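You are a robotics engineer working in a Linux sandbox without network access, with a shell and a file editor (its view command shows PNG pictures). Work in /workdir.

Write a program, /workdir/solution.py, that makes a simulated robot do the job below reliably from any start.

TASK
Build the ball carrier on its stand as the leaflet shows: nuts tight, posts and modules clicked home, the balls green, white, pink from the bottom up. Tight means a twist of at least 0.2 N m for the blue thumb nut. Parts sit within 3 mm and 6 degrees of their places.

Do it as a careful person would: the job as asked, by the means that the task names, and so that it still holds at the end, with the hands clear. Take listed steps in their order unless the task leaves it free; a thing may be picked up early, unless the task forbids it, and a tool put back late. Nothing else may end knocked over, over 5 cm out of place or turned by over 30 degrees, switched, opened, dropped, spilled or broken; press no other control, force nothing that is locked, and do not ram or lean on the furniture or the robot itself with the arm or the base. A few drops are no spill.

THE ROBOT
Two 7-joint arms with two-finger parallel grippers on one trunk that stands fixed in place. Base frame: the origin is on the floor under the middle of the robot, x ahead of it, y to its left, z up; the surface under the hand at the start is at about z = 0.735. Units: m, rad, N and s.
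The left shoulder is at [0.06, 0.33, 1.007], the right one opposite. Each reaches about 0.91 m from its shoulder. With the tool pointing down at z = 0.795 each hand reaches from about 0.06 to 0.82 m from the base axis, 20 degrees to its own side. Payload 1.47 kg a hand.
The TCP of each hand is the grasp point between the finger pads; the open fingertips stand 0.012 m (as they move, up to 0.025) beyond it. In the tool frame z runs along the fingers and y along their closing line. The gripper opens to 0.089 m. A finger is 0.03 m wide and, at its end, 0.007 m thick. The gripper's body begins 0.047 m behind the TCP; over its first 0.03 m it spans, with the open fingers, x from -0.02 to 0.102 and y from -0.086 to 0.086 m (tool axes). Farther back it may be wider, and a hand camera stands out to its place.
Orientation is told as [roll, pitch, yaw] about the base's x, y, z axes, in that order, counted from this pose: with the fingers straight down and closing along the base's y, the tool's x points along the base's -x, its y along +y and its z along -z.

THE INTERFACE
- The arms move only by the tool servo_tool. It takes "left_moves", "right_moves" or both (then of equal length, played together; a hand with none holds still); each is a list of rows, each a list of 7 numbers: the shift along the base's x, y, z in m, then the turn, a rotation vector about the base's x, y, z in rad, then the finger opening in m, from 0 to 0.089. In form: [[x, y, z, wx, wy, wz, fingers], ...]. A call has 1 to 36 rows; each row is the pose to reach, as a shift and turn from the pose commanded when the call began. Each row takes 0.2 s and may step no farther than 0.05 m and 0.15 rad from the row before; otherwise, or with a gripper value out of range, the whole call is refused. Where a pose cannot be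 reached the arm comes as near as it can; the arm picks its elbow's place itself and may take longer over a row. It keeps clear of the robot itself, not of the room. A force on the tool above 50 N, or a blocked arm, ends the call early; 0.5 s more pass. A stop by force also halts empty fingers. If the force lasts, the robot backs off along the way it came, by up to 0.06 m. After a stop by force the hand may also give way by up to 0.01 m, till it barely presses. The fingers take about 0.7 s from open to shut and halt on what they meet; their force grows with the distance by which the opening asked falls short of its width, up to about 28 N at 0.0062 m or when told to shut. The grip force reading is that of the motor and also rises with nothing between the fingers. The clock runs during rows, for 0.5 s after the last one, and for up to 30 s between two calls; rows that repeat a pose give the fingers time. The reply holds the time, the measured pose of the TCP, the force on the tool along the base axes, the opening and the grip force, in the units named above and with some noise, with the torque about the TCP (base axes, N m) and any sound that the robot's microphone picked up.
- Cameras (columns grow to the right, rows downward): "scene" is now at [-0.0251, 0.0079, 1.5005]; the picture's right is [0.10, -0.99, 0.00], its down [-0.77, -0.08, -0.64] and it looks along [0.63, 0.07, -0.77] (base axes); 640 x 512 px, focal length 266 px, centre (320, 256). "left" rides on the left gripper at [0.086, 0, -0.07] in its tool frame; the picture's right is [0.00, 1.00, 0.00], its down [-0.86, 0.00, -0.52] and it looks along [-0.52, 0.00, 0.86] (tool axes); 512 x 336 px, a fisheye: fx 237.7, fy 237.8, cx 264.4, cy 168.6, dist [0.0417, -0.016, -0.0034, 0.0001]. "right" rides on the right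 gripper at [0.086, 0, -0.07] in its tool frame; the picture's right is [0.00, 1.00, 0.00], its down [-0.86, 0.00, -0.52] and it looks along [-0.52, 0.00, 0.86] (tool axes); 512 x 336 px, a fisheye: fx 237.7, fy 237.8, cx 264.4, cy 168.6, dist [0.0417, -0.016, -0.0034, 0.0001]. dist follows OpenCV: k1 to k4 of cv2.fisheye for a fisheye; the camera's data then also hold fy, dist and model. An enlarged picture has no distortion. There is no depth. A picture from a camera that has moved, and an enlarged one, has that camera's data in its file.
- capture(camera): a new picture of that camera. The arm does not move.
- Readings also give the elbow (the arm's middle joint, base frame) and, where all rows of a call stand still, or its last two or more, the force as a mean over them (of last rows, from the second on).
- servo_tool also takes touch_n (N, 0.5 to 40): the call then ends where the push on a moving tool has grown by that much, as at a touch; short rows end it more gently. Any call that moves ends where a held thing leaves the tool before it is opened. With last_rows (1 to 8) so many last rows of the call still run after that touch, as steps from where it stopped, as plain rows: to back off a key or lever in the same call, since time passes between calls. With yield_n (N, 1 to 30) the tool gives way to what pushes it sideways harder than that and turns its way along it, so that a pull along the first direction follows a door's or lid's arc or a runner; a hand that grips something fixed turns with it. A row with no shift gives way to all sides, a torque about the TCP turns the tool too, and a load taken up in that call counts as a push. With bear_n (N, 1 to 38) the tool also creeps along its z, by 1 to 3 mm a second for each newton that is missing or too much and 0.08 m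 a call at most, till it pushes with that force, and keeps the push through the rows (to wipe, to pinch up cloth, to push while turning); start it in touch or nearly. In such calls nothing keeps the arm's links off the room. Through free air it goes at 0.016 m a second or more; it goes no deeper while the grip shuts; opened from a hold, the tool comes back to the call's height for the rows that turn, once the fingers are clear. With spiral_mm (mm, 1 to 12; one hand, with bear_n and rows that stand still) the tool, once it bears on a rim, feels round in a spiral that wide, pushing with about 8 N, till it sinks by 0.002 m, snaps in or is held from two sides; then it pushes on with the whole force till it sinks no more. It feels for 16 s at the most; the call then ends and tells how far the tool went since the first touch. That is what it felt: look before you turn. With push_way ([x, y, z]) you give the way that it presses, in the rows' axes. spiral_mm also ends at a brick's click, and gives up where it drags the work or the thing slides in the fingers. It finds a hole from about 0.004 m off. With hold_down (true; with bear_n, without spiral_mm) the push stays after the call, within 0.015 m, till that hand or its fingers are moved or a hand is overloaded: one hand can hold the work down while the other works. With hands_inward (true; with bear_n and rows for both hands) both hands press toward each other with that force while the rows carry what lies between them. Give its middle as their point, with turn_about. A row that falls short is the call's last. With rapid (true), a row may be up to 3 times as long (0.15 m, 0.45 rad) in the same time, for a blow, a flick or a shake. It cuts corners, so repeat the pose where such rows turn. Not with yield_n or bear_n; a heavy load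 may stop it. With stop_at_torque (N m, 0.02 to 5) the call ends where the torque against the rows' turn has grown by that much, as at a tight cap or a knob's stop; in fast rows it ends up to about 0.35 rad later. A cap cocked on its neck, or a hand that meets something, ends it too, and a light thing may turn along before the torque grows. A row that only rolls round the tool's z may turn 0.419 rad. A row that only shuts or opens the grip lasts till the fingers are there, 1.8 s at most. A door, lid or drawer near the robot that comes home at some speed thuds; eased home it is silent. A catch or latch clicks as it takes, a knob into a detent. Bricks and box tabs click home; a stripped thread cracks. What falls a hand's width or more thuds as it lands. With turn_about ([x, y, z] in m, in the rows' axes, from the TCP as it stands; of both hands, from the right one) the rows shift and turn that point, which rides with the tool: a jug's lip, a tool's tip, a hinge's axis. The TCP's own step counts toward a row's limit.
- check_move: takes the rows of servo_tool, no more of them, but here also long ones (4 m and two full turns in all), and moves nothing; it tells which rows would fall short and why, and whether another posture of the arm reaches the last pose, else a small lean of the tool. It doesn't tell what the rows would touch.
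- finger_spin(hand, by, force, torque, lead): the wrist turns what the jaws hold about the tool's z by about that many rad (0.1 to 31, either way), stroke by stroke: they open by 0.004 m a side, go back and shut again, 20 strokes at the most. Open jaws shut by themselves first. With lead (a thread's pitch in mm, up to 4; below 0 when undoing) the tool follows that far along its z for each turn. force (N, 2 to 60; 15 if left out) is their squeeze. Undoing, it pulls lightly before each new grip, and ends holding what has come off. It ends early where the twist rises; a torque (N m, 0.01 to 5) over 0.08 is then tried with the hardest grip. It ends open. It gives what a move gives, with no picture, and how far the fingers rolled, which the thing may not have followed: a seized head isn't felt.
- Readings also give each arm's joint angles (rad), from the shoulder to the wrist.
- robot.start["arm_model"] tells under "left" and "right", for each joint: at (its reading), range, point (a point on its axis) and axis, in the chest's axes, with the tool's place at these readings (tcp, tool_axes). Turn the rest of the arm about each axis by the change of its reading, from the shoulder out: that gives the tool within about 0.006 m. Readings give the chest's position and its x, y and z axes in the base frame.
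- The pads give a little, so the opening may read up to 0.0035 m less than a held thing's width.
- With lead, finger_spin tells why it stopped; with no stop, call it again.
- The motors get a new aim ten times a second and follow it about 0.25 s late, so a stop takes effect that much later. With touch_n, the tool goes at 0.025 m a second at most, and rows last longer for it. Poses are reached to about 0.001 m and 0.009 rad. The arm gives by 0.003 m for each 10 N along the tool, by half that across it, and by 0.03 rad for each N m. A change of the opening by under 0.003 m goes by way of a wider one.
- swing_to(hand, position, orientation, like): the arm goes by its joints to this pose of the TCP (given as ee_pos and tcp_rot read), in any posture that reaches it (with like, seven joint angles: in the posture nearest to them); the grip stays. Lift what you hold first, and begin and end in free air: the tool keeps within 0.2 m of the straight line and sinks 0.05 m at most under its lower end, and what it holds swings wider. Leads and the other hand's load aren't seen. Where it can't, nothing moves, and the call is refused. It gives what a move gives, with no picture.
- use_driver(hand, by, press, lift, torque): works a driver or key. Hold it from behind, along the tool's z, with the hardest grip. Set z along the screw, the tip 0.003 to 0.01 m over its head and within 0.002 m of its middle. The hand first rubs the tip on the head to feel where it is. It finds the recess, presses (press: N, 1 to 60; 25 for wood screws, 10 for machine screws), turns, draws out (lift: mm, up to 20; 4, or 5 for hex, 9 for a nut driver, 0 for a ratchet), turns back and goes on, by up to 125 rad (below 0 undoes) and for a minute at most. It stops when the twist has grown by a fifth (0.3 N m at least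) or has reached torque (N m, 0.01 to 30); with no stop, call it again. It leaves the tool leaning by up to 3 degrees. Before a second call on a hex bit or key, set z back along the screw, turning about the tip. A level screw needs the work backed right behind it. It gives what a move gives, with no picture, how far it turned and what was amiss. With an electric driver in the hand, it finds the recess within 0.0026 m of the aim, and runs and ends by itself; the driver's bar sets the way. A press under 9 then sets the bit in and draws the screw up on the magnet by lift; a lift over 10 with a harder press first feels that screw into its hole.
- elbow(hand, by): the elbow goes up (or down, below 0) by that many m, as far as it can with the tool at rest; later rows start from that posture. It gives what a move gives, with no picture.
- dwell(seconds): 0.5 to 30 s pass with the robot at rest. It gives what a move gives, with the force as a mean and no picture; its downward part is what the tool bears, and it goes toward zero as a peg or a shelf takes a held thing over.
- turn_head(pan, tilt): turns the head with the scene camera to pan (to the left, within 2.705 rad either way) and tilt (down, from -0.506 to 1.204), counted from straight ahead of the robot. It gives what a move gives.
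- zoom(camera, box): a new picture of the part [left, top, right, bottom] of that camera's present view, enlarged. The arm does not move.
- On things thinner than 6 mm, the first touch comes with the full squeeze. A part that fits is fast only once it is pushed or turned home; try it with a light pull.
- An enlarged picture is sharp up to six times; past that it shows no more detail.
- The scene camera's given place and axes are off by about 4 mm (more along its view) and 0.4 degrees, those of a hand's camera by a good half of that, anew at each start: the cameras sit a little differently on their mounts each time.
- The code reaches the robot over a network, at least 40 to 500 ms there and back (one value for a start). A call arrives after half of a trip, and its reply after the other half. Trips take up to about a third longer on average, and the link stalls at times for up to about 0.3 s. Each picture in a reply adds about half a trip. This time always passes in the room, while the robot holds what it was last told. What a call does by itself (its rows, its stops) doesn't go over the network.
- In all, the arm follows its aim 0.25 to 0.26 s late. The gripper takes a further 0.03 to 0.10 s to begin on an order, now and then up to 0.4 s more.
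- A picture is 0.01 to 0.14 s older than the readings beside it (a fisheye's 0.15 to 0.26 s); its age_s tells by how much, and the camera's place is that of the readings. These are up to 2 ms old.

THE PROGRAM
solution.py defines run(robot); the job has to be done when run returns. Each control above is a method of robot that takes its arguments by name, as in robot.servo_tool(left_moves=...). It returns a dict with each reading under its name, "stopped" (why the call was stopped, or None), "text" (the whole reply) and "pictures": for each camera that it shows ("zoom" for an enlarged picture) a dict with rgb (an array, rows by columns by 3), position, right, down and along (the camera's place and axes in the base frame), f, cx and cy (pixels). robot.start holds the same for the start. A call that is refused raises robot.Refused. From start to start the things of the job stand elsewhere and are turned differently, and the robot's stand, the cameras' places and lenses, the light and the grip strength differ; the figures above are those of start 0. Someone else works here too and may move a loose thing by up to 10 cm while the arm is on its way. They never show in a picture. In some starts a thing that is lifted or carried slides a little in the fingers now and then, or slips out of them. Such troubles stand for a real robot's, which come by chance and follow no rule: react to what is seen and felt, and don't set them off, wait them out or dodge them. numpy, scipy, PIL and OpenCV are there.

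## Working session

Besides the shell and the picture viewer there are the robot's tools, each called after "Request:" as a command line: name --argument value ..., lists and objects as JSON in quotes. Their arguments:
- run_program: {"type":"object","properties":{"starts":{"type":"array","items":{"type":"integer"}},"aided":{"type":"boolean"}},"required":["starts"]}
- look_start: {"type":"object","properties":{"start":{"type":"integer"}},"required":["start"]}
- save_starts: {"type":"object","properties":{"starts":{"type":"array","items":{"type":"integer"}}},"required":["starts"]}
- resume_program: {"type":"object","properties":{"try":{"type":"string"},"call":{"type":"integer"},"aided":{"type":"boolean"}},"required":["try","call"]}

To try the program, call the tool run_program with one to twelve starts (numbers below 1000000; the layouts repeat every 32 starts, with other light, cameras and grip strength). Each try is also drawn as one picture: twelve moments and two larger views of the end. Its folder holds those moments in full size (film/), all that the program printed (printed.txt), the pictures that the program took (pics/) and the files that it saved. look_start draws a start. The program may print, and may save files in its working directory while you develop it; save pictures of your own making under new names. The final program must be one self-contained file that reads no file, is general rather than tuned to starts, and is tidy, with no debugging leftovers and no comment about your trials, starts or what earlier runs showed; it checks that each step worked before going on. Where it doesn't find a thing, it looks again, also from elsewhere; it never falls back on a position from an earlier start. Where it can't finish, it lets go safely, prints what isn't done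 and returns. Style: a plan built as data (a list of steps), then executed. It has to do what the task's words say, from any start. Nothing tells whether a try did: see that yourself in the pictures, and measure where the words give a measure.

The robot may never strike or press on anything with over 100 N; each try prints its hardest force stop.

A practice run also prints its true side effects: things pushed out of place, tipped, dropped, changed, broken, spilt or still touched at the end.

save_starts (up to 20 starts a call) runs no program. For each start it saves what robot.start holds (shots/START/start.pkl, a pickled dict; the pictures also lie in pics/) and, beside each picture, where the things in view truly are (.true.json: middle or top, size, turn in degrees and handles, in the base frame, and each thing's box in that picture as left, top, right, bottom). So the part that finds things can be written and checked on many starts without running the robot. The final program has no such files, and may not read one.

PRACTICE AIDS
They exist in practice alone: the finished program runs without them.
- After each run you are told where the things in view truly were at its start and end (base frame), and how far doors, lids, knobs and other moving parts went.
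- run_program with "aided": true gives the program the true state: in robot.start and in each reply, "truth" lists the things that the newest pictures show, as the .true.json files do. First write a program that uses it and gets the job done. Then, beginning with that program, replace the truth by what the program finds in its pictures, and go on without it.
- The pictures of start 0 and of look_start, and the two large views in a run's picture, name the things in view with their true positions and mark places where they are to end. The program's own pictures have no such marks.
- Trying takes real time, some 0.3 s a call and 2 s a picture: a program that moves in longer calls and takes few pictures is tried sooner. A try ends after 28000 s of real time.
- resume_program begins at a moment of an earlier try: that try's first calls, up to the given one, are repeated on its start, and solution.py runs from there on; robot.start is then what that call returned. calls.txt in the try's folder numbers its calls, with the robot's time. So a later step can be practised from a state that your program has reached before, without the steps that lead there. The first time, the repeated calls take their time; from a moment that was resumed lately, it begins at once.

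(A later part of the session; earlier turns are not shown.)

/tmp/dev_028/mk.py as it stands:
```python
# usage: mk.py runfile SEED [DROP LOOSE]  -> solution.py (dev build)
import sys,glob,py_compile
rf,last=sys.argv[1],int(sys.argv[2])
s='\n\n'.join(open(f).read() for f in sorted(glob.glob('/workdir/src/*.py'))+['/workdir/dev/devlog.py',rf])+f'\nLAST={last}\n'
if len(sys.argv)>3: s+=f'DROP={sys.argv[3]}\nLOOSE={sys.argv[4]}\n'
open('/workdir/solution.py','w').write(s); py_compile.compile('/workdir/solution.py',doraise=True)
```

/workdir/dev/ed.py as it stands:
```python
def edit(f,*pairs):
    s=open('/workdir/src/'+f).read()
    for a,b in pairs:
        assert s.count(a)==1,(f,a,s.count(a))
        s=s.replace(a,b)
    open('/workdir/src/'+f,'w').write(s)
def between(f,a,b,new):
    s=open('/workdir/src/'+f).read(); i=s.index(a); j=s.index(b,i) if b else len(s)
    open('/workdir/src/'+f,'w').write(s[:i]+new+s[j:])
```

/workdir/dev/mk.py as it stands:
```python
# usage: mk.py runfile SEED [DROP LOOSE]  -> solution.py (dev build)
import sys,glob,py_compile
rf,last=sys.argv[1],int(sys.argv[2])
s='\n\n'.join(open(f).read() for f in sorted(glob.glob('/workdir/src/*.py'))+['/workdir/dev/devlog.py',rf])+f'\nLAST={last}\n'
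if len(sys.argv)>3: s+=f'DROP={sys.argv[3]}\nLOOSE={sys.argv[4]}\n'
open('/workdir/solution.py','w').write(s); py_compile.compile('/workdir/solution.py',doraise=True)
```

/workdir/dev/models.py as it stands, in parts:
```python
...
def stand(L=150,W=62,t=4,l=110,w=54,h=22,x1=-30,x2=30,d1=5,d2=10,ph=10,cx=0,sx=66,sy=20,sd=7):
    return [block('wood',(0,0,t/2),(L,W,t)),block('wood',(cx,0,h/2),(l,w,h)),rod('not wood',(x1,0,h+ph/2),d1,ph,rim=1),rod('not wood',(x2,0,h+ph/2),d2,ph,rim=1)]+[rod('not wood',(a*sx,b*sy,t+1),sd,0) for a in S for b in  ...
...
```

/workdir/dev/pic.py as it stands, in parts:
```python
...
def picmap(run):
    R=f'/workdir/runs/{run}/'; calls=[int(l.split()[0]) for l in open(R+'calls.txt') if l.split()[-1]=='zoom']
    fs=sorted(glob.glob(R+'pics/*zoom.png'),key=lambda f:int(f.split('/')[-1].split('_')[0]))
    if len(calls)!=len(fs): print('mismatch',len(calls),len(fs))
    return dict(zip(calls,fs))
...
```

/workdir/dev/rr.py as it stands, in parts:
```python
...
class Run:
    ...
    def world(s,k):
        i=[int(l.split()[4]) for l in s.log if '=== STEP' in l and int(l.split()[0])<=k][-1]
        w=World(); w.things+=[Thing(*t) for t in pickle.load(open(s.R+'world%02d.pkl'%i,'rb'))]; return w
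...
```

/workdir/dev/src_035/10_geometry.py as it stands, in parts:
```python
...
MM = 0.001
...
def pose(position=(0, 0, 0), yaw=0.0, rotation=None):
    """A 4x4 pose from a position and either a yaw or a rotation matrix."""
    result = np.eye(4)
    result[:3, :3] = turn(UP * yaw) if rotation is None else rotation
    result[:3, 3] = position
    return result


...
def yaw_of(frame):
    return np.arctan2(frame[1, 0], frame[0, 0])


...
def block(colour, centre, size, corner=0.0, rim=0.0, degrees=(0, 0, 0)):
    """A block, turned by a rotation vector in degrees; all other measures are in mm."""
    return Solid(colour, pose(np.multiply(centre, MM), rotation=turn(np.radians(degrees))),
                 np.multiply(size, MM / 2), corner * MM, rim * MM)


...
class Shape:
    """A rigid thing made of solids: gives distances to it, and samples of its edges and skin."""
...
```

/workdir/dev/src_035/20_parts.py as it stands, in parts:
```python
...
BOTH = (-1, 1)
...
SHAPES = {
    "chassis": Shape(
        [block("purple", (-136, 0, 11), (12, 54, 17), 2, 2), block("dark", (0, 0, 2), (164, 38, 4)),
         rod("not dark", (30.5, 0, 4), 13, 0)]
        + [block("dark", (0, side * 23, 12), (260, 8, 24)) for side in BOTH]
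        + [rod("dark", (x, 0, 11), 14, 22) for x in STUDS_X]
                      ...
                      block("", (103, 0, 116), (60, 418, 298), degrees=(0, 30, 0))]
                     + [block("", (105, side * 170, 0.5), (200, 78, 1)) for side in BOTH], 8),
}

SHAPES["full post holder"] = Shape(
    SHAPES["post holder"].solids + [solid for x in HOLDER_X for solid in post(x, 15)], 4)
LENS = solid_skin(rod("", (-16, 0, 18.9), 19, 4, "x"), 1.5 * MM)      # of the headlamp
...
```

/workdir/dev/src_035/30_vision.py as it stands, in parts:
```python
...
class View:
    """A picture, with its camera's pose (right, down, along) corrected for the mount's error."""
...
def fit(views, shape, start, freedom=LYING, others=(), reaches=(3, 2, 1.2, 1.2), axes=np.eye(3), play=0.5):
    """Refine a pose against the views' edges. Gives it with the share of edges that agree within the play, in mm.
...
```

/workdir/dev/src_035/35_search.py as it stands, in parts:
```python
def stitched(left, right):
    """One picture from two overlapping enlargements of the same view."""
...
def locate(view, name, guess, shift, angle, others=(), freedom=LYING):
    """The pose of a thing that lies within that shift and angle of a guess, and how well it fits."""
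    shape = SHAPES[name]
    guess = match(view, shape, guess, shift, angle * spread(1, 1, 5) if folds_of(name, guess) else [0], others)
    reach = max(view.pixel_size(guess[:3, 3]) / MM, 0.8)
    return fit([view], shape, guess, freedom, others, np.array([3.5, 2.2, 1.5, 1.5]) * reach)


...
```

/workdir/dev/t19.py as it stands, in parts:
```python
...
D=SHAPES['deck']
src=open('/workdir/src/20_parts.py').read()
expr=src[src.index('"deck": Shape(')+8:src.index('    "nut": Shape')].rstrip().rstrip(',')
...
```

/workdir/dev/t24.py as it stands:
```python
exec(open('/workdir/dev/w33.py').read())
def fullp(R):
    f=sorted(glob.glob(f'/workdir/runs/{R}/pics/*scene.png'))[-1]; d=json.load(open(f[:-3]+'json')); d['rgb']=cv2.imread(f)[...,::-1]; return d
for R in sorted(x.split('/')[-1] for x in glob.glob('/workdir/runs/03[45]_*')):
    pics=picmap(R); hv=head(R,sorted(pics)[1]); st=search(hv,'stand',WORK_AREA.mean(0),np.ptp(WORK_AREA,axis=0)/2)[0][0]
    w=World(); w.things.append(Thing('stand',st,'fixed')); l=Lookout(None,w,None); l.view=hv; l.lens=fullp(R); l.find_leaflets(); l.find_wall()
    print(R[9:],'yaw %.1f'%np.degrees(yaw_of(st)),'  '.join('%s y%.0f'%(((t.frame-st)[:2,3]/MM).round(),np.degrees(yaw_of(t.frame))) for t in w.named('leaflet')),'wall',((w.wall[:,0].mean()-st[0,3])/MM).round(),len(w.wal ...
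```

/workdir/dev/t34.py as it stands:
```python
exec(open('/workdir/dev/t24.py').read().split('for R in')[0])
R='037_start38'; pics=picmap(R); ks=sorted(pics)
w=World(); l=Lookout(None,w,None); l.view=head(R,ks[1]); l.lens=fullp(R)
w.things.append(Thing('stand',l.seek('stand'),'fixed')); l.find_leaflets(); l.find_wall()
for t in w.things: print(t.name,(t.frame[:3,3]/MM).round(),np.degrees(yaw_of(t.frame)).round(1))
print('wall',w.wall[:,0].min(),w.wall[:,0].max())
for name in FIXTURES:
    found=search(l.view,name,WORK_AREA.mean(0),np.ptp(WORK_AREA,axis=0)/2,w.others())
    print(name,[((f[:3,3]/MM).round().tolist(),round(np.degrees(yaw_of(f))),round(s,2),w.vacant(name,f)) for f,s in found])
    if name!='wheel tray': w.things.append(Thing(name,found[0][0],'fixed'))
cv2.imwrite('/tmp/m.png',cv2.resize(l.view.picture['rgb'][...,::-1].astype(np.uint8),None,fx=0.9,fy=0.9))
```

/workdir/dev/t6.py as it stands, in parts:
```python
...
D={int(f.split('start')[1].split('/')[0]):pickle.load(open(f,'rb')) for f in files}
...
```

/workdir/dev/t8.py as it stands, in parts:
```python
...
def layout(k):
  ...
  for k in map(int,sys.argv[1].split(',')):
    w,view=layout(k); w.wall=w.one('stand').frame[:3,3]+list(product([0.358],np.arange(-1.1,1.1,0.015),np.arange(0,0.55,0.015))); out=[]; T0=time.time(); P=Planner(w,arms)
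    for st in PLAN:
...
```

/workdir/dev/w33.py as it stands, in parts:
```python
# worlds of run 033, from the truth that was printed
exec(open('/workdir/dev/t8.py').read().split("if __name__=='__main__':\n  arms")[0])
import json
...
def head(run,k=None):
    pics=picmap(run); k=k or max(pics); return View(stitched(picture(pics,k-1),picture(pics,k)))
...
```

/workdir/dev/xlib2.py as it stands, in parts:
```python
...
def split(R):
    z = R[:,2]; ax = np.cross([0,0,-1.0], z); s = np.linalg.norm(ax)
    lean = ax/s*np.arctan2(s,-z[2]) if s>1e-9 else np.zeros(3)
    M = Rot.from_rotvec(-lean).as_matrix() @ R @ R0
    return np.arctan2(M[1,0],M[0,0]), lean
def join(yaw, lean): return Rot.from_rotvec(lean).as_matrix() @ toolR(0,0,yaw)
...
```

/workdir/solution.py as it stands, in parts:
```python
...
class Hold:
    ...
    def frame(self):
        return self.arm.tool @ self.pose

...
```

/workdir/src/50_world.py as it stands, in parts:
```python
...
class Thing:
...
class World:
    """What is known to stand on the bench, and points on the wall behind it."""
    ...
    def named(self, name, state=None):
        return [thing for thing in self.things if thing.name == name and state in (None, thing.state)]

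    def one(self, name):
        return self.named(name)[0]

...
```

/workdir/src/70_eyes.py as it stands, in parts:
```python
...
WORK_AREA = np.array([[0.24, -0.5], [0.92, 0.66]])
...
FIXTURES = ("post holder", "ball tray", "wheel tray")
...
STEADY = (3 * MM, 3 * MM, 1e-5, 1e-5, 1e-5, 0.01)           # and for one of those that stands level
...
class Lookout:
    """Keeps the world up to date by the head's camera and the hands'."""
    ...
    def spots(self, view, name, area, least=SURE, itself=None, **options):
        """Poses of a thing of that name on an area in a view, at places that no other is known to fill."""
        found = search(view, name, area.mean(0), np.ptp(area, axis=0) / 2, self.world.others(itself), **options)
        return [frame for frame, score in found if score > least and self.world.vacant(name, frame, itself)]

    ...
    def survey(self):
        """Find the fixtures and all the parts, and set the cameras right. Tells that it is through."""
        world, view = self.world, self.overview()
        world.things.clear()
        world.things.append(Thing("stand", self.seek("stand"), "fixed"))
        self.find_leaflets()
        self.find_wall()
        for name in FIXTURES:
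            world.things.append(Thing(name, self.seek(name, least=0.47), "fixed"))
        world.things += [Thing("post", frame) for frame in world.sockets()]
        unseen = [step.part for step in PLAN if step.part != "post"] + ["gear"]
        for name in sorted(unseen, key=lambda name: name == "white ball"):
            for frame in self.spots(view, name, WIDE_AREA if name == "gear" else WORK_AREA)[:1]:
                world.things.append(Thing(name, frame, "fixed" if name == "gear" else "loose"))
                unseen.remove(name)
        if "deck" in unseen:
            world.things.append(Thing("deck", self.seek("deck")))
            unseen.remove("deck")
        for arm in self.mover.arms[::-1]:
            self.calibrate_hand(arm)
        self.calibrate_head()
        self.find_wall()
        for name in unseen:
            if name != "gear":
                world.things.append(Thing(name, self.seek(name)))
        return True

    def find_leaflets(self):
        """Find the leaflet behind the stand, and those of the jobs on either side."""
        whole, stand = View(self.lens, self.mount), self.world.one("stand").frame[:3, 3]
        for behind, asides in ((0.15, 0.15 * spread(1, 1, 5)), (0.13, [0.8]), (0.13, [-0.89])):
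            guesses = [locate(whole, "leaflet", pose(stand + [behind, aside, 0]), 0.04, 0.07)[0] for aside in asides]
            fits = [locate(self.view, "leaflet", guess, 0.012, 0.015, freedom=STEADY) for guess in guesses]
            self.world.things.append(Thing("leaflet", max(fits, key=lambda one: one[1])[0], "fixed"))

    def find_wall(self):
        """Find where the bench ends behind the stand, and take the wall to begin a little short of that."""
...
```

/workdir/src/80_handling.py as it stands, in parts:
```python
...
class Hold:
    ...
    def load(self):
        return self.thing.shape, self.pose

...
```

View /tmp/m.png

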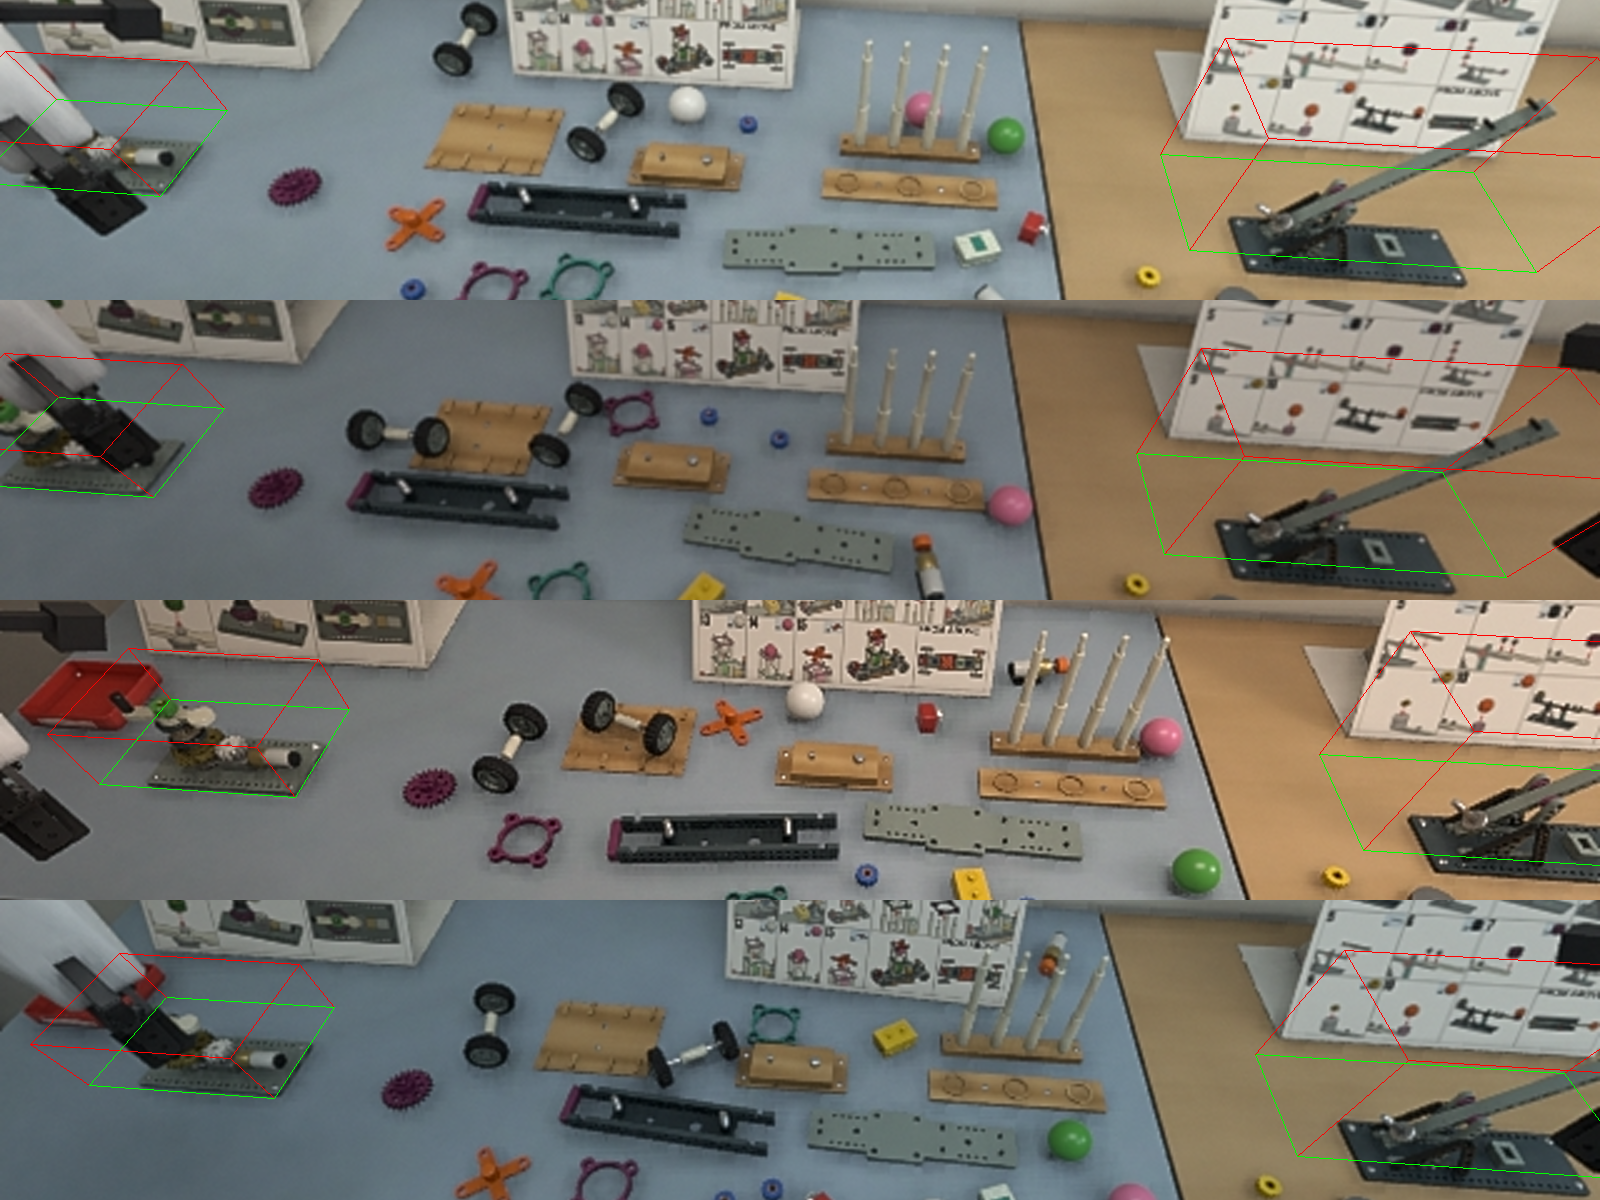

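```bash
cd /workdir; python - <<'E'
exec(open('dev/ed.py').read())
edit('20_parts.py',('''(200, 78, 1)) for side in BOTH], 8),
}''','''(200, 78, 1)) for side in BOTH], 8),
    # The room that the hands leave to the machines of the jobs on either side, counted from the stand.
    "winder": Shape([block("", (-48, 790, 55), (110, 230, 110))], 10),
    "boom": Shape([block("", (-60, -840, 110), (120, 330, 220))], 10),
}'''))
edit('70_eyes.py',('''        self.find_leaflets()
''','''        self.find_neighbours()
'''),('''    def find_leaflets(self):
        """Find the leaflet behind the stand, and those of the jobs on either side."""
''','''    def find_neighbours(self):
        """Find the leaflet behind the stand, and the jobs on either side with theirs."""
'''),('''key=lambda one: one[1])[0], "fixed"))
''','''key=lambda one: one[1])[0], "fixed"))
        self.world.things += [Thing(name, pose(stand), "fixed") for name in ("winder", "boom")]
'''))
E
sed -i 's/find_leaflets/find_neighbours/' dev/t24.py dev/t34.py; head -5 dev/t6.py; cat > dev/t37.py <<'E'
exec(open('/workdir/dev/t24.py').read().split('for R in')[0])
def check(tag,hv,lens):
    t0=time.time(); w=World(); l=Lookout(None,w,None); l.view=hv; l.lens=lens
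    st=l.spots(hv,'stand',WORK_AREA)[0]; w.things.append(Thing('stand',st,'fixed')); l.find_neighbours(); l.find_wall(); miss=[]
    for name in FIXTURES:
        s=l.spots(hv,name,WORK_AREA,0.47)
        if s: w.things.append(Thing(name,s[0],'fixed'))
        else: miss.append(name)
    print(tag,'  '.join('%s y%.0f'%(((t.frame-st)[:2,3]/MM).round(),np.degrees(yaw_of(t.frame))) for t in w.named('leaflet')),'%.2f'%fit([hv],SHAPES['leaflet'],w.named('leaflet')[0].frame)[1],'wall',((w.wall[:,0].mean()-st[0,3])/MM).round(),miss,'%.0fs'%(time.time()-t0),flush=True)
if sys.argv[1]=='runs':
    for R in sorted(x.split('/')[-1] for x in glob.glob('/workdir/runs/03[4-9]_*')):
        check(R[9:],head(R,sorted(picmap(R))[1]),fullp(R))
else:
    for k in D:
        d=D[k]; lens=next((d[n] for n in ('scene','full','lens') if n in d),None) or pickle.load(open(f'/workdir/shots/{k%32}/start.pkl','rb'))['pictures']['scene']
        check(k,View(stitched(*d['tiles'])),lens)
    print(list(d))
E
(timeout 400 python dev/t37.py runs > /tmp/a.txt 2>&1 &); timeout 400 python dev/t37.py D; sleep 5; cat /tmp/a.txt
```

```text
exec(open('/workdir/dev/common.py').read())
import time
files=sorted(glob.glob('/workdir/runs/00[89]_start*/scene.pkl'),key=lambda f:int(f.split('start')[1].split('/')[0]))
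D={int(f.split('start')[1].split('/')[0]):pickle.load(open(f,'rb')) for f in files}
NAMES={'cart chassis':'chassis','wheelset':'wheelset','cart deck':'deck','teal rack frame':'teal frame','purple rack frame':'purple frame','green cargo ball':'green ball','white cargo ball':'white ball','pink cargo ball':'pink ball','rack cross':'cross','blue thumb nut':'nut','drive motor':'motor','battery block':'battery','receiver block':'receiver','headlamp':'headlamp'}
0 [134.  44.] y-3  [148. 801.] y-0  [ 110. -894.] y-1 0.92 wall 359.0 [] 2s
1 [163.  80.] y0  [149. 793.] y-0  [ 110. -859.] y-0 0.81 wall 359.0 [] 2s
2 [131. -15.] y2  [143. 803.] y0  [ 117. -891.] y0 0.85 wall 362.0 [] 2s
3 [150. -91.] y-4  [150. 806.] y-0  [ 109. -890.] y-0 0.63 wall 362.0 [] 2s
4 [162.   8.] y2  [140. 801.] y1  [ 125. -897.] y0 0.66 wall 362.0 [] 2s
5 [145.  25.] y-1  [146. 807.] y-0  [ 108. -891.] y-0 0.62 wall 362.0 [] 2s
6 [146. -70.] y-0  [154. 798.] y-0  [ 100. -890.] y-3 0.56 wall 362.0 [] 2s
7 [148.  25.] y-1  [136. 800.] y1  [ 121. -880.] y1 0.81 wall 359.0 [] 2s
9 [152.   4.] y2  [145. 811.] y0  [ 117. -897.] y-0 0.69 wall 362.0 [] 2s
11 [140. -12.] y1  [157. 809.] y-1  [ 104. -898.] y-1 0.73 wall 362.0 [] 2s
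13 [142. -12.] y-3  [152. 797.] y-0  [ 111. -900.] y-0 0.36 wall 365.0 [] 2s
14 [153. -68.] y-3  [151. 809.] y-0  [ 112. -894.] y-0 0.64 wall 365.0 [] 2s
15 [159. -29.] y-4  [ 44. 601.] y-107  [ 108. -897.] y-0 0.76 wall 362.0 [] 2s
17 [150. -75.] y3  [153. 812.] y-0  [ 109. -904.] y-1 0.64 wall 368.0 [] 2s
18 [157.  58.] y1  [143. 797.] y0  [ 119. -897.] y0 0.59 wall 362.0 [] 2s
50 [157.  59.] y1  [146. 797.] y0  [ 110. -892.] y-1 0.75 wall 359.0 [] 2s
['whole', 'tiles', 'truth']
52 [163.  -8.] y0  [150. 810.] y-0  [ 109. -889.] y-0 0.69 wall 362.0 [] 2s
158 [153.  -2.] y-0  [150. 799.] y-0  [ 114. -868.] y-0 0.75 wall 368.0 [] 2s
160 [139.  42.] y-4  [159. 757.] y-1  [ 106. -898.] y-1 0.75 wall 371.0 [] 2s
161 [164.  83.] y0  [151. 803.] y-0  [ 108. -886.] y-0 0.82 wall 362.0 [] 2s
162 [131. -16.] y2  [150. 802.] y-0  [ 110. -875.] y0 0.84 wall 359.0 [] 2s
163 [150. -91.] y-3  [141. 799.] y0  [ 121. -895.] y0 0.64 wall 359.0 [] 2s
164 [162.   9.] y1  [145. 799.] y0  [ 119. -896.] y0 0.56 wall 362.0 [] 2s
165 [145.  23.] y-1  [145. 806.] y0  [ 115. -893.] y0 0.78 wall 359.0 [] 2s
166 [149.   4.] y1  [143. 808.] y0  [ 119. -897.] y-1 0.73 wall 365.0 [] 2s
167 [149.  23.] y-2  [146. 800.] y0  [ 115. -893.] y0 0.81 wall 359.0 [] 2s
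168 [160. -22.] y-0  [155. 790.] y-1  [ 110. -901.] y-0 0.68 wall 368.0 [] 2s
169 [150.   2.] y2  [151. 808.] y-0  [ 108. -890.] y-1 0.71 wall 362.0 [] 2s
170 [143. -23.] y3  [147. 797.] y0  [ 115. -895.] y0 0.81 wall 362.0 [] 2s
35 [149. -93.] y-4  [150. 800.] y-0  [ 107. -889.] y-0 0.73 wall 359.0 [] 2s
35 [149. -93.] y-4  [150. 799.] y-0  [ 107. -889.] y-0 0.74 wall 359.0 [] 2s
36 [163.  10.] y0  [151. 808.] y-0  [ 113. -897.] y-0 0.61 wall 365.0 [] 2s
38 [144.   5.] y1  [145. 799.] y-0  [ 109. -893.] y-2 0.88 wall 359.0 [] 2s
```

```bash
cd /workdir; python - <<'E'
exec(open('dev/ed.py').read())
edit('70_eyes.py',('''            guesses = [locate(whole, "leaflet", pose(stand + [behind, aside, 0]), 0.04, 0.07)[0] for aside in asides]
''','''            guesses = [locate(whole, "leaflet", pose(stand + [behind, aside, 0]), 0.04, 0.07, freedom=STEADY)[0]
                       for aside in asides]
'''))
E
sed -i "s/('scene','full','lens')/('whole',)/" dev/t37.py; (timeout 400 python dev/t37.py runs > /tmp/a.txt 2>&1 &); timeout 400 python dev/t37.py D; sleep 12; cat /tmp/a.txt
```

```text
0 [134.  44.] y-3  [148. 801.] y-0  [ 112. -865.] y0 0.92 wall 359.0 [] 2s
1 [163.  80.] y0  [149. 786.] y-0  [ 110. -892.] y-0 0.81 wall 359.0 [] 2s
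2 [131. -15.] y2  [144. 795.] y0  [ 116. -891.] y-0 0.85 wall 362.0 [] 2s
3 [150. -91.] y-4  [150. 806.] y-0  [ 111. -891.] y-0 0.63 wall 362.0 [] 2s
4 [162.   8.] y1  [140. 801.] y1  [ 125. -897.] y0 0.66 wall 362.0 [] 2s
5 [145.  25.] y-1  [146. 807.] y-0  [ 110. -891.] y-0 0.62 wall 362.0 [] 2s
6 [146.   5.] y0  [154. 798.] y-0  [ 102. -890.] y-2 0.88 wall 362.0 [] 2s
7 [148.  25.] y-1  [136. 800.] y1  [ 123. -890.] y1 0.81 wall 359.0 [] 3s
9 [152.   4.] y2  [145. 811.] y0  [ 117. -878.] y-1 0.69 wall 362.0 [] 2s
11 [140.  -6.] y1  [157. 809.] y-1  [ 109. -869.] y0 0.72 wall 362.0 [] 2s
13 [158. -14.] y-2  [152. 797.] y-0  [ 110. -900.] y-1 0.70 wall 365.0 [] 2s
14 [153. -68.] y-3  [151. 809.] y-0  [ 113. -894.] y-0 0.64 wall 365.0 [] 2s
15 [159. -29.] y-4  [160. 852.] y-1  [ 108. -897.] y-0 0.75 wall 362.0 [] 2s
17 [150. -75.] y3  [154. 847.] y-0  [ 115. -880.] y1 0.64 wall 368.0 [] 2s
18 [157.  58.] y1  [143. 797.] y0  [ 118. -897.] y-0 0.59 wall 362.0 [] 2s
50 [157.  59.] y1  [146. 797.] y-0  [ 107. -892.] y-2 0.75 wall 359.0 [] 2s
['whole', 'tiles', 'truth']
52 [163.  -8.] y0  [150. 810.] y-0  [ 109. -889.] y-0 0.69 wall 362.0 [] 2s
158 [153.  -2.] y-0  [150. 799.] y-0  [ 114. -868.] y-0 0.75 wall 368.0 [] 2s
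160 [139.  42.] y-4  [159. 763.] y-1  [ 106. -898.] y-1 0.75 wall 371.0 [] 2s
161 [164.  83.] y0  [151. 803.] y-0  [ 108. -886.] y-0 0.82 wall 362.0 [] 2s
162 [131. -16.] y2  [150. 802.] y-0  [ 110. -875.] y0 0.84 wall 359.0 [] 2s
163 [150. -91.] y-3  [141. 799.] y0  [ 121. -895.] y0 0.64 wall 359.0 [] 2s
164 [162.   9.] y1  [145. 799.] y0  [ 119. -896.] y0 0.56 wall 362.0 [] 2s
165 [145.  23.] y-1  [145. 806.] y0  [ 115. -893.] y0 0.78 wall 359.0 [] 2s
166 [149.   4.] y1  [143. 808.] y0  [ 119. -896.] y-1 0.73 wall 365.0 [] 2s
167 [149.  23.] y-2  [146. 800.] y0  [ 115. -893.] y0 0.80 wall 359.0 [] 2s
168 [160. -22.] y-0  [154. 791.] y-0  [ 110. -901.] y-0 0.68 wall 368.0 [] 2s
169 [150.   2.] y2  [151. 808.] y-0  [ 108. -890.] y-1 0.71 wall 362.0 [] 2s
170 [143. -23.] y3  [147. 797.] y0  [ 115. -895.] y0 0.81 wall 362.0 [] 2s
35 [149. -93.] y-4  [150. 800.] y-0  [ 107. -889.] y-0 0.73 wall 359.0 [] 2s
35 [149. -93.] y-4  [150. 799.] y-0  [ 107. -889.] y-0 0.74 wall 359.0 [] 2s
36 [163.  10.] y0  [151. 808.] y-0  [ 113. -897.] y-0 0.61 wall 365.0 [] 2s
38 [144.   5.] y1  [145. 799.] y-0  [ 108. -893.] y-2 0.88 wall 359.0 [] 2s
52 [163.  -8.] y0  [150. 810.] y-0  [ 109. -889.] y-0 0.66 wall 362.0 [] 2s
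62 [154.  -2.] y-0  [149. 807.] y0  [ 119. -882.] y1 0.72 wall 365.0 [] 2s
94 [154.  -2.] y-0  [152. 808.] y-0  [ 112. -896.] y-0 0.72 wall 365.0 [] 2s
```

```bash
cd /workdir; python - <<'E'
s=open('dev/t8.py').read()
s=s.replace("w,view=layout(k); w.wall=","w,view=layout(k); w.things+=[Thing(n,pose(w.one('stand').frame[:3,3]),'fixed') for n in ('winder','boom') if not w.named(n)]; w.wall=")
open('dev/t8.py','w').write(s)
E
(timeout 560 python dev/t8.py 0,1,2,8,14,5 > /tmp/t8b.txt 2>&1 &); python dev/mk.py dev/r1.py 14 0 0; echo "STOP=0" >> solution.py; cat >> solution.py <<'E'
_survey=Lookout.survey
def _survey2(self):
    r=_survey(self); w=self.world; st=w.one('stand').frame
    print('LEAF','  '.join('%s y%.0f'%(((t.frame-st)[:2,3]/MM).round(),np.degrees(yaw_of(t.frame))) for t in w.named('leaflet')),'%.2f'%fit([self.view],SHAPES['leaflet'],w.named('leaflet')[0].frame)[1],'wall',((w.wall[:,0].mean()-st[0,3])/MM).round(),len(w.things))
    return r
Lookout.survey=_survey2
E
```

```text
(no output)
```

Request:
run_program --starts '[23,24,25,26,27,28,29,31]'

```text
start 23: the program ran to its end; ended at 75 s after 40 calls; force stops 0; side effects: none; picture: runs/038_start23/film.png
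truly, at the start (base frame, m): cart chassis middle [0.422, 0.282, 0.758], turned -96.0 degrees; wheelset middle [0.6, 0.494, 0.765], turned 121.0 degrees; wheelset middle [0.578, 0.295, 0.763], turned -76.0 degrees; cart deck middle [0.611, 0.125, 0.743], turned -92.0 degrees; teal rack frame middle [0.315, 0.166, 0.74], turned 28.0 degrees; purple rack frame middle [0.313, 0.307, 0.74], turned 68.0 degrees; green cargo ball middle [0.68, -0.268, 0.761], turned -137.0 degrees; white cargo ball middle [0.321, 0.17, 0.761], turned 80.0 degrees; pink cargo ball middle [0.327, -0.058, 0.761], turned 40.0 degrees; rack cross middle [0.401, 0.534, 0.747], turned 125.0 degrees; blue thumb nut middle [0.303, -0.178, 0.742], turned 175.0 degrees; blue thumb nut middle [0.485, 0.041, 0.742], turned 93.0 degrees; drive motor middle [0.315, 0.084, 0.752], turned -95.0 degrees; battery block middle [0.422, 0.092, 0.75], turned -88.0 degrees; receiver block middle [0.424, -0.222, 0.746], turned -94.0 degrees; headlamp middle [0.355, -0.228, 0.75], turned 152.0 degrees
truly, at the end (base frame, m): cart chassis middle [0.422, 0.282, 0.758], turned -96.0 degrees; wheelset middle [0.6, 0.494, 0.765], turned 121.0 degrees; wheelset middle [0.578, 0.295, 0.763], turned -76.0 degrees; cart deck middle [0.611, 0.125, 0.743], turned -92.0 degrees; teal rack frame middle [0.315, 0.166, 0.74], turned 28.0 degrees; purple rack frame middle [0.313, 0.307, 0.74], turned 68.0 degrees; green cargo ball middle [0.68, -0.268, 0.761], turned -137.0 degrees; white cargo ball middle [0.321, 0.17, 0.761], turned 80.0 degrees; pink cargo ball middle [0.327, -0.058, 0.761], turned 40.0 degrees; rack cross middle [0.401, 0.534, 0.747], turned 125.0 degrees; blue thumb nut middle [0.303, -0.178, 0.742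], turned 175.0 degrees; blue thumb nut middle [0.485, 0.041, 0.742], turned 93.0 degrees; drive motor middle [0.315, 0.084, 0.752], turned -95.0 degrees; battery block middle [0.422, 0.092, 0.75], turned -88.0 degrees; receiver block middle [0.424, -0.222, 0.746], turned -94.0 degrees; headlamp middle [0.355, -0.228, 0.75], turned 152.0 degrees
LEAF [153. -21.] y-2  [147. 806.] y-0  [ 118. -897.] y-0 0.65 wall 365.0 30
all done
calls 40 real 84 clicks 0 unheard 0

start 24: the program ran to its end; ended at 80 s after 43 calls; force stops 0; side effects: none; picture: runs/038_start24/film.png
truly, at the start (base frame, m): cart chassis middle [0.518, 0.334, 0.758], turned -94.0 degrees; wheelset middle [0.77, 0.514, 0.763], turned 12.0 degrees; wheelset middle [0.658, 0.341, 0.767], turned -90.0 degrees; cart deck middle [0.528, -0.062, 0.743], turned -91.0 degrees; teal rack frame middle [0.406, 0.015, 0.74], turned -159.0 degrees; purple rack frame middle [0.419, 0.374, 0.74], turned -28.0 degrees; green cargo ball middle [0.562, -0.318, 0.761], turned -88.0 degrees; white cargo ball middle [0.474, -0.106, 0.761], turned 168.0 degrees; pink cargo ball middle [0.4, -0.286, 0.761], turned 177.0 degrees; rack cross middle [0.525, 0.139, 0.747], turned -99.0 degrees; blue thumb nut middle [0.696, 0.08, 0.742], turned -124.0 degrees; blue thumb nut middle [0.591, 0.228, 0.742], turned -61.0 degrees; drive motor middle [0.521, -0.235, 0.752], turned -94.0 degrees; battery block middle [0.406, -0.137, 0.75], turned 151.0 degrees; receiver block middle [0.695, 0.009, 0.746], turned -124.0 degrees; headlamp middle [0.39, -0.226, 0.75], turned 86.0 degrees
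truly, at the end (base frame, m): cart chassis middle [0.518, 0.334, 0.758], turned -94.0 degrees; wheelset middle [0.77, 0.514, 0.763], turned 12.0 degrees; wheelset middle [0.658, 0.341, 0.767], turned -90.0 degrees; cart deck middle [0.528, -0.062, 0.743], turned -91.0 degrees; teal rack frame middle [0.406, 0.015, 0.74], turned -159.0 degrees; purple rack frame middle [0.419, 0.374, 0.74], turned -28.0 degrees; green cargo ball middle [0.562, -0.318, 0.761], turned -88.0 degrees; white cargo ball middle [0.474, -0.106, 0.761], turned 168.0 degrees; pink cargo ball middle [0.4, -0.286, 0.761], turned 177.0 degrees; rack cross middle [0.525, 0.139, 0.747], turned -99.0 degrees; blue thumb nut middle [0.696, 0.08, 0.742], turned -124.0 degrees; blue thumb nut middle [0.591, 0.228, 0.742], turned -61.0 degrees; drive motor middle [0.521, -0.235, 0.752], turned -94.0 degrees; battery block middle [0.406, -0.137, 0.75], turned 151.0 degrees; receiver block middle [0.695, 0.009, 0.746], turned -124.0 degrees; headlamp middle [0.39, -0.226, 0.75], turned 86.0 degrees
LEAF [138. 104.] y1  [146. 802.] y0  [ 119. -897.] y0 0.70 wall 365.0 30
all done
calls 43 real 86 clicks 0 unheard 0

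start 25: the program ran to its end; ended at 73 s after 40 calls; force stops 0; side effects: none; picture: runs/038_start25/film.png
truly, at the start (base frame, m): cart chassis middle [0.516, 0.317, 0.758], turned -98.0 degrees; wheelset middle [0.637, 0.43, 0.767], turned 145.0 degrees; wheelset middle [0.675, 0.283, 0.763], turned 116.0 degrees; cart deck middle [0.528, 0.011, 0.743], turned -91.0 degrees; teal rack frame middle [0.424, -0.027, 0.74], turned 59.0 degrees; purple rack frame middle [0.401, 0.357, 0.74], turned -113.0 degrees; green cargo ball middle [0.74, -0.27, 0.761], turned -155.0 degrees; white cargo ball middle [0.678, 0.127, 0.761], turned -95.0 degrees; pink cargo ball middle [0.453, -0.267, 0.761], turned -18.0 degrees; rack cross middle [0.483, 0.531, 0.747], turned 94.0 degrees; blue thumb nut middle [0.409, 0.091, 0.742], turned 94.0 degrees; blue thumb nut middle [0.726, -0.015, 0.742], turned -2.0 degrees; drive motor middle [0.387, -0.144, 0.752], turned -147.0 degrees; battery block middle [0.523, -0.171, 0.75], turned 76.0 degrees; receiver block middle [0.694, 0.044, 0.746], turned 34.0 degrees; headlamp middle [0.784, -0.087, 0.75], turned -107.0 degrees
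truly, at the end (base frame, m): cart chassis middle [0.516, 0.317, 0.758], turned -98.0 degrees; wheelset middle [0.637, 0.43, 0.767], turned 145.0 degrees; wheelset middle [0.675, 0.283, 0.763], turned 116.0 degrees; cart deck middle [0.528, 0.011, 0.743], turned -91.0 degrees; teal rack frame middle [0.424, -0.027, 0.74], turned 59.0 degrees; purple rack frame middle [0.401, 0.357, 0.74], turned -113.0 degrees; green cargo ball middle [0.74, -0.27, 0.761], turned -155.0 degrees; white cargo ball middle [0.678, 0.127, 0.761], turned -95.0 degrees; pink cargo ball middle [0.453, -0.267, 0.761], turned -18.0 degrees; rack cross middle [0.483, 0.531, 0.747], turned 94.0 degrees; blue thumb nut middle [0.409, 0.091, 0.742], turned 94.0 degrees; blue thumb nut middle [0.726, -0.015, 0.742], turned -2.0 degrees; drive motor middle [0.387, -0.144, 0.752], turned -147.0 degrees; battery block middle [0.523, -0.171, 0.75], turned 76.0 degrees; receiver block middle [0.694, 0.044, 0.746], turned 34.0 degrees; headlamp middle [0.784, -0.087, 0.75], turned -107.0 degrees
LEAF [147.  64.] y-1  [147. 799.] y0  [ 121. -904.] y0 0.71 wall 362.0 30
all done
calls 40 real 88 clicks 0 unheard 0

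start 26: the program ran to its end; ended at 102 s after 55 calls; force stops 0; side effects: none; picture: runs/038_start26/film.png
truly, at the start (base frame, m): cart chassis middle [0.492, 0.286, 0.758], turned -90.0 degrees; wheelset middle [0.657, 0.395, 0.765], turned -95.0 degrees; wheelset middle [0.575, 0.249, 0.763], turned -36.0 degrees; cart deck middle [0.476, -0.023, 0.743], turned -92.0 degrees; teal rack frame middle [0.373, 0.226, 0.74], turned -101.0 degrees; purple rack frame middle [0.373, 0.378, 0.74], turned 61.0 degrees; green cargo ball middle [0.721, -0.224, 0.761], turned -30.0 degrees; white cargo ball middle [0.725, -0.332, 0.761], turned 116.0 degrees; pink cargo ball middle [0.666, 0.051, 0.761], turned -57.0 degrees; rack cross middle [0.456, 0.506, 0.747], turned -173.0 degrees; blue thumb nut middle [0.369, 0.136, 0.742], turned 113.0 degrees; blue thumb nut middle [0.477, -0.269, 0.742], turned 36.0 degrees; drive motor middle [0.849, -0.206, 0.752], turned -98.0 degrees; battery block middle [0.622, -0.061, 0.75], turned -4.0 degrees; receiver block middle [0.388, -0.03, 0.746], turned 21.0 degrees; headlamp middle [0.471, -0.207, 0.75], turned -30.0 degrees
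truly, at the end (base frame, m): cart chassis middle [0.492, 0.286, 0.758], turned -90.0 degrees; wheelset middle [0.657, 0.395, 0.765], turned -95.0 degrees; wheelset middle [0.575, 0.249, 0.763], turned -36.0 degrees; cart deck middle [0.476, -0.023, 0.743], turned -92.0 degrees; teal rack frame middle [0.373, 0.226, 0.74], turned -101.0 degrees; purple rack frame middle [0.373, 0.378, 0.74], turned 61.0 degrees; green cargo ball middle [0.721, -0.224, 0.761], turned -30.0 degrees; white cargo ball middle [0.725, -0.332, 0.761], turned 116.0 degrees; pink cargo ball middle [0.666, 0.051, 0.761], turned -57.0 degrees; rack cross middle [0.456, 0.506, 0.747], turned -173.0 degrees; blue thumb nut middle [0.369, 0.136, 0.742], turned 113.0 degrees; blue thumb nut middle [0.477, -0.269, 0.742], turned 36.0 degrees; drive motor middle [0.849, -0.206, 0.752], turned -98.0 degrees; battery block middle [0.622, -0.061, 0.75], turned -4.0 degrees; receiver block middle [0.388, -0.03, 0.746], turned 21.0 degrees; headlamp middle [0.471, -0.207, 0.75], turned -30.0 degrees
LEAF [151. -22.] y1  [149. 805.] y-0  [ 114. -897.] y-0 0.70 wall 365.0 30
all done
calls 55 real 110 clicks 0 unheard 0

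start 27: the program ran to its end; ended at 103 s after 45 calls; force stops 0; side effects: none; picture: runs/038_start27/film.png
truly, at the start (base frame, m): cart chassis middle [0.483, 0.216, 0.758], turned -88.0 degrees; wheelset middle [0.655, 0.176, 0.763], turned 17.0 degrees; wheelset middle [0.677, 0.4, 0.765], turned 91.0 degrees; cart deck middle [0.456, -0.093, 0.743], turned -95.0 degrees; teal rack frame middle [0.379, 0.115, 0.74], turned -76.0 degrees; purple rack frame middle [0.468, 0.43, 0.74], turned -129.0 degrees; green cargo ball middle [0.648, -0.084, 0.761], turned -74.0 degrees; white cargo ball middle [0.796, -0.203, 0.761], turned 89.0 degrees; pink cargo ball middle [0.577, -0.27, 0.769], turned 128.0 degrees; rack cross middle [0.374, 0.259, 0.747], turned -59.0 degrees; blue thumb nut middle [0.642, -0.002, 0.742], turned -80.0 degrees; blue thumb nut middle [0.323, -0.101, 0.742], turned 72.0 degrees; drive motor middle [0.744, -0.287, 0.752], turned 111.0 degrees; battery block middle [0.372, -0.323, 0.75], turned 129.0 degrees; receiver block middle [0.66, -0.408, 0.746], turned -11.0 degrees; headlamp middle [0.451, -0.32, 0.75], turned 173.0 degrees
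truly, at the end (base frame, m): cart chassis middle [0.483, 0.216, 0.758], turned -88.0 degrees; wheelset middle [0.655, 0.176, 0.763], turned 17.0 degrees; wheelset middle [0.677, 0.4, 0.765], turned 91.0 degrees; cart deck middle [0.456, -0.093, 0.743], turned -95.0 degrees; teal rack frame middle [0.379, 0.115, 0.74], turned -76.0 degrees; purple rack frame middle [0.468, 0.43, 0.74], turned -129.0 degrees; green cargo ball middle [0.648, -0.084, 0.761], turned -74.0 degrees; white cargo ball middle [0.796, -0.203, 0.761], turned 89.0 degrees; pink cargo ball middle [0.577, -0.27, 0.769], turned 128.0 degrees; rack cross middle [0.374, 0.259, 0.747], turned -59.0 degrees; blue thumb nut middle [0.642, -0.002, 0.742], turned -80.0 degrees; blue thumb nut middle [0.323, -0.101, 0.742], turned 72.0 degrees; drive motor middle [0.744, -0.287, 0.752], turned 111.0 degrees; battery block middle [0.372, -0.323, 0.75], turned 129.0 degrees; receiver block middle [0.66, -0.408, 0.746], turned -11.0 degrees; headlamp middle [0.451, -0.32, 0.75], turned 173.0 degrees
LEAF [155.  -2.] y0  [147. 809.] y0  [ 113. -898.] y-2 0.79 wall 359.0 30
all done
calls 45 real 100 clicks 0 unheard 0

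start 28: the program ran to its end; ended at 90 s after 43 calls; force stops 0; side effects: none; picture: runs/038_start28/film.png
truly, at the start (base frame, m): cart chassis middle [0.541, 0.203, 0.758], turned -88.0 degrees; wheelset middle [0.567, 0.53, 0.763], turned 102.0 degrees; wheelset middle [0.725, 0.367, 0.765], turned -86.0 degrees; cart deck middle [0.533, -0.08, 0.743], turned -92.0 degrees; teal rack frame middle [0.402, 0.091, 0.74], turned 86.0 degrees; purple rack frame middle [0.43, 0.208, 0.74], turned -96.0 degrees; green cargo ball middle [0.526, -0.319, 0.761], turned -99.0 degrees; white cargo ball middle [0.708, 0.069, 0.761], turned -139.0 degrees; pink cargo ball middle [0.739, -0.222, 0.761], turned -170.0 degrees; rack cross middle [0.458, 0.448, 0.747], turned 37.0 degrees; blue thumb nut middle [0.631, -0.087, 0.742], turned -44.0 degrees; blue thumb nut middle [0.371, -0.095, 0.742], turned -160.0 degrees; drive motor middle [0.476, -0.32, 0.752], turned -41.0 degrees; battery block middle [0.429, -0.037, 0.75], turned 6.0 degrees; receiver block middle [0.432, -0.156, 0.746], turned 58.0 degrees; headlamp middle [0.723, -0.044, 0.75], turned -152.0 degrees
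truly, at the end (base frame, m): cart chassis middle [0.541, 0.203, 0.758], turned -88.0 degrees; wheelset middle [0.567, 0.53, 0.763], turned 102.0 degrees; wheelset middle [0.725, 0.367, 0.765], turned -86.0 degrees; cart deck middle [0.533, -0.08, 0.743], turned -92.0 degrees; teal rack frame middle [0.402, 0.091, 0.74], turned 86.0 degrees; purple rack frame middle [0.43, 0.208, 0.74], turned -96.0 degrees; green cargo ball middle [0.526, -0.319, 0.761], turned -99.0 degrees; white cargo ball middle [0.708, 0.069, 0.761], turned -139.0 degrees; pink cargo ball middle [0.739, -0.222, 0.761], turned -170.0 degrees; rack cross middle [0.458, 0.448, 0.747], turned 37.0 degrees; blue thumb nut middle [0.631, -0.087, 0.742], turned -44.0 degrees; blue thumb nut middle [0.371, -0.095, 0.742], turned -160.0 degrees; drive motor middle [0.476, -0.32, 0.752], turned -41.0 degrees; battery block middle [0.429, -0.037, 0.75], turned 6.0 degrees; receiver block middle [0.432, -0.156, 0.746], turned 58.0 degrees; headlamp middle [0.723, -0.044, 0.75], turned -152.0 degrees
LEAF [155.   2.] y-0  [151. 805.] y-0  [ 116. -872.] y-1 0.91 wall 362.0 30
all done
calls 43 real 93 clicks 0 unheard 0

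start 29: the program ran to its end; ended at 76 s after 40 calls; force stops 0; side effects: none; picture: runs/038_start29/film.png
truly, at the start (base frame, m): cart chassis middle [0.48, 0.285, 0.758], turned -90.0 degrees; wheelset middle [0.683, 0.45, 0.763], turned -149.0 degrees; wheelset middle [0.553, 0.249, 0.763], turned 20.0 degrees; cart deck middle [0.479, -0.078, 0.743], turned -94.0 degrees; teal rack frame middle [0.385, 0.201, 0.74], turned 25.0 degrees; purple rack frame middle [0.366, 0.379, 0.74], turned 110.0 degrees; green cargo ball middle [0.362, -0.235, 0.761], turned 156.0 degrees; white cargo ball middle [0.65, 0.134, 0.761], turned -165.0 degrees; pink cargo ball middle [0.373, 0.039, 0.761], turned -81.0 degrees; rack cross middle [0.459, 0.488, 0.747], turned -6.0 degrees; blue thumb nut middle [0.371, 0.3, 0.742], turned -164.0 degrees; blue thumb nut middle [0.319, -0.079, 0.742], turned -103.0 degrees; drive motor middle [0.781, -0.307, 0.752], turned -100.0 degrees; battery block middle [0.665, -0.034, 0.75], turned 156.0 degrees; receiver block middle [0.379, -0.099, 0.746], turned -33.0 degrees; headlamp middle [0.491, -0.325, 0.75], turned 157.0 degrees
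truly, at the end (base frame, m): cart chassis middle [0.48, 0.285, 0.758], turned -90.0 degrees; wheelset middle [0.683, 0.45, 0.763], turned -149.0 degrees; wheelset middle [0.553, 0.249, 0.763], turned 20.0 degrees; cart deck middle [0.479, -0.078, 0.743], turned -94.0 degrees; teal rack frame middle [0.385, 0.201, 0.74], turned 25.0 degrees; purple rack frame middle [0.366, 0.379, 0.74], turned 110.0 degrees; green cargo ball middle [0.362, -0.235, 0.761], turned 156.0 degrees; white cargo ball middle [0.65, 0.134, 0.761], turned -165.0 degrees; pink cargo ball middle [0.373, 0.039, 0.761], turned -81.0 degrees; rack cross middle [0.459, 0.488, 0.747], turned -6.0 degrees; blue thumb nut middle [0.371, 0.3, 0.742], turned -164.0 degrees; blue thumb nut middle [0.319, -0.079, 0.742], turned -103.0 degrees; drive motor middle [0.781, -0.307, 0.752], turned -100.0 degrees; battery block middle [0.665, -0.034, 0.75], turned 156.0 degrees; receiver block middle [0.379, -0.099, 0.746], turned -33.0 degrees; headlamp middle [0.491, -0.325, 0.75], turned 157.0 degrees
LEAF [142. -26.] y0  [148. 806.] y-0  [ 117. -898.] y-1 0.70 wall 365.0 30
all done
calls 40 real 87 clicks 0 unheard 0

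start 31: the program ran to its end; ended at 82 s after 45 calls; force stops 0; side effects: none; picture: runs/038_start31/film.png
truly, at the start (base frame, m): cart chassis middle [0.583, 0.266, 0.758], turned -88.0 degrees; wheelset middle [0.665, 0.476, 0.765], turned -8.0 degrees; wheelset middle [0.745, 0.31, 0.765], turned 45.0 degrees; cart deck middle [0.578, -0.05, 0.743], turned -92.0 degrees; teal rack frame middle [0.455, 0.206, 0.74], turned 178.0 degrees; purple rack frame middle [0.485, 0.326, 0.74], turned -117.0 degrees; green cargo ball middle [0.729, -0.36, 0.761], turned 40.0 degrees; white cargo ball middle [0.814, -0.181, 0.761], turned -27.0 degrees; pink cargo ball middle [0.698, -0.266, 0.767], turned 63.0 degrees; rack cross middle [0.513, 0.465, 0.747], turned -70.0 degrees; blue thumb nut middle [0.516, 0.121, 0.742], turned 0.0 degrees; blue thumb nut middle [0.46, 0.055, 0.742], turned 101.0 degrees; drive motor middle [0.488, -0.216, 0.752], turned 145.0 degrees; battery block middle [0.488, 0.001, 0.75], turned 82.0 degrees; receiver block middle [0.596, -0.28, 0.746], turned 9.0 degrees; headlamp middle [0.709, 0.005, 0.75], turned -1.0 degrees
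truly, at the end (base frame, m): cart chassis middle [0.583, 0.266, 0.758], turned -88.0 degrees; wheelset middle [0.665, 0.476, 0.765], turned -8.0 degrees; wheelset middle [0.745, 0.31, 0.765], turned 45.0 degrees; cart deck middle [0.578, -0.05, 0.743], turned -92.0 degrees; teal rack frame middle [0.455, 0.206, 0.74], turned 178.0 degrees; purple rack frame middle [0.485, 0.326, 0.74], turned -117.0 degrees; green cargo ball middle [0.729, -0.36, 0.761], turned 40.0 degrees; white cargo ball middle [0.814, -0.181, 0.761], turned -27.0 degrees; pink cargo ball middle [0.698, -0.266, 0.767], turned 63.0 degrees; rack cross middle [0.513, 0.465, 0.747], turned -70.0 degrees; blue thumb nut middle [0.516, 0.121, 0.742], turned 0.0 degrees; blue thumb nut middle [0.46, 0.055, 0.742], turned 101.0 degrees; drive motor middle [0.488, -0.216, 0.752], turned 145.0 degrees; battery block middle [0.488, 0.001, 0.75], turned 82.0 degrees; receiver block middle [0.596, -0.28, 0.746], turned 9.0 degrees; headlamp middle [0.709, 0.005, 0.75], turned -1.0 degrees
LEAF [158.  -3.] y-2  [148. 804.] y0  [ 118. -902.] y-0 0.76 wall 365.0 30
all done
calls 45 real 94 clicks 0 unheard 0
```

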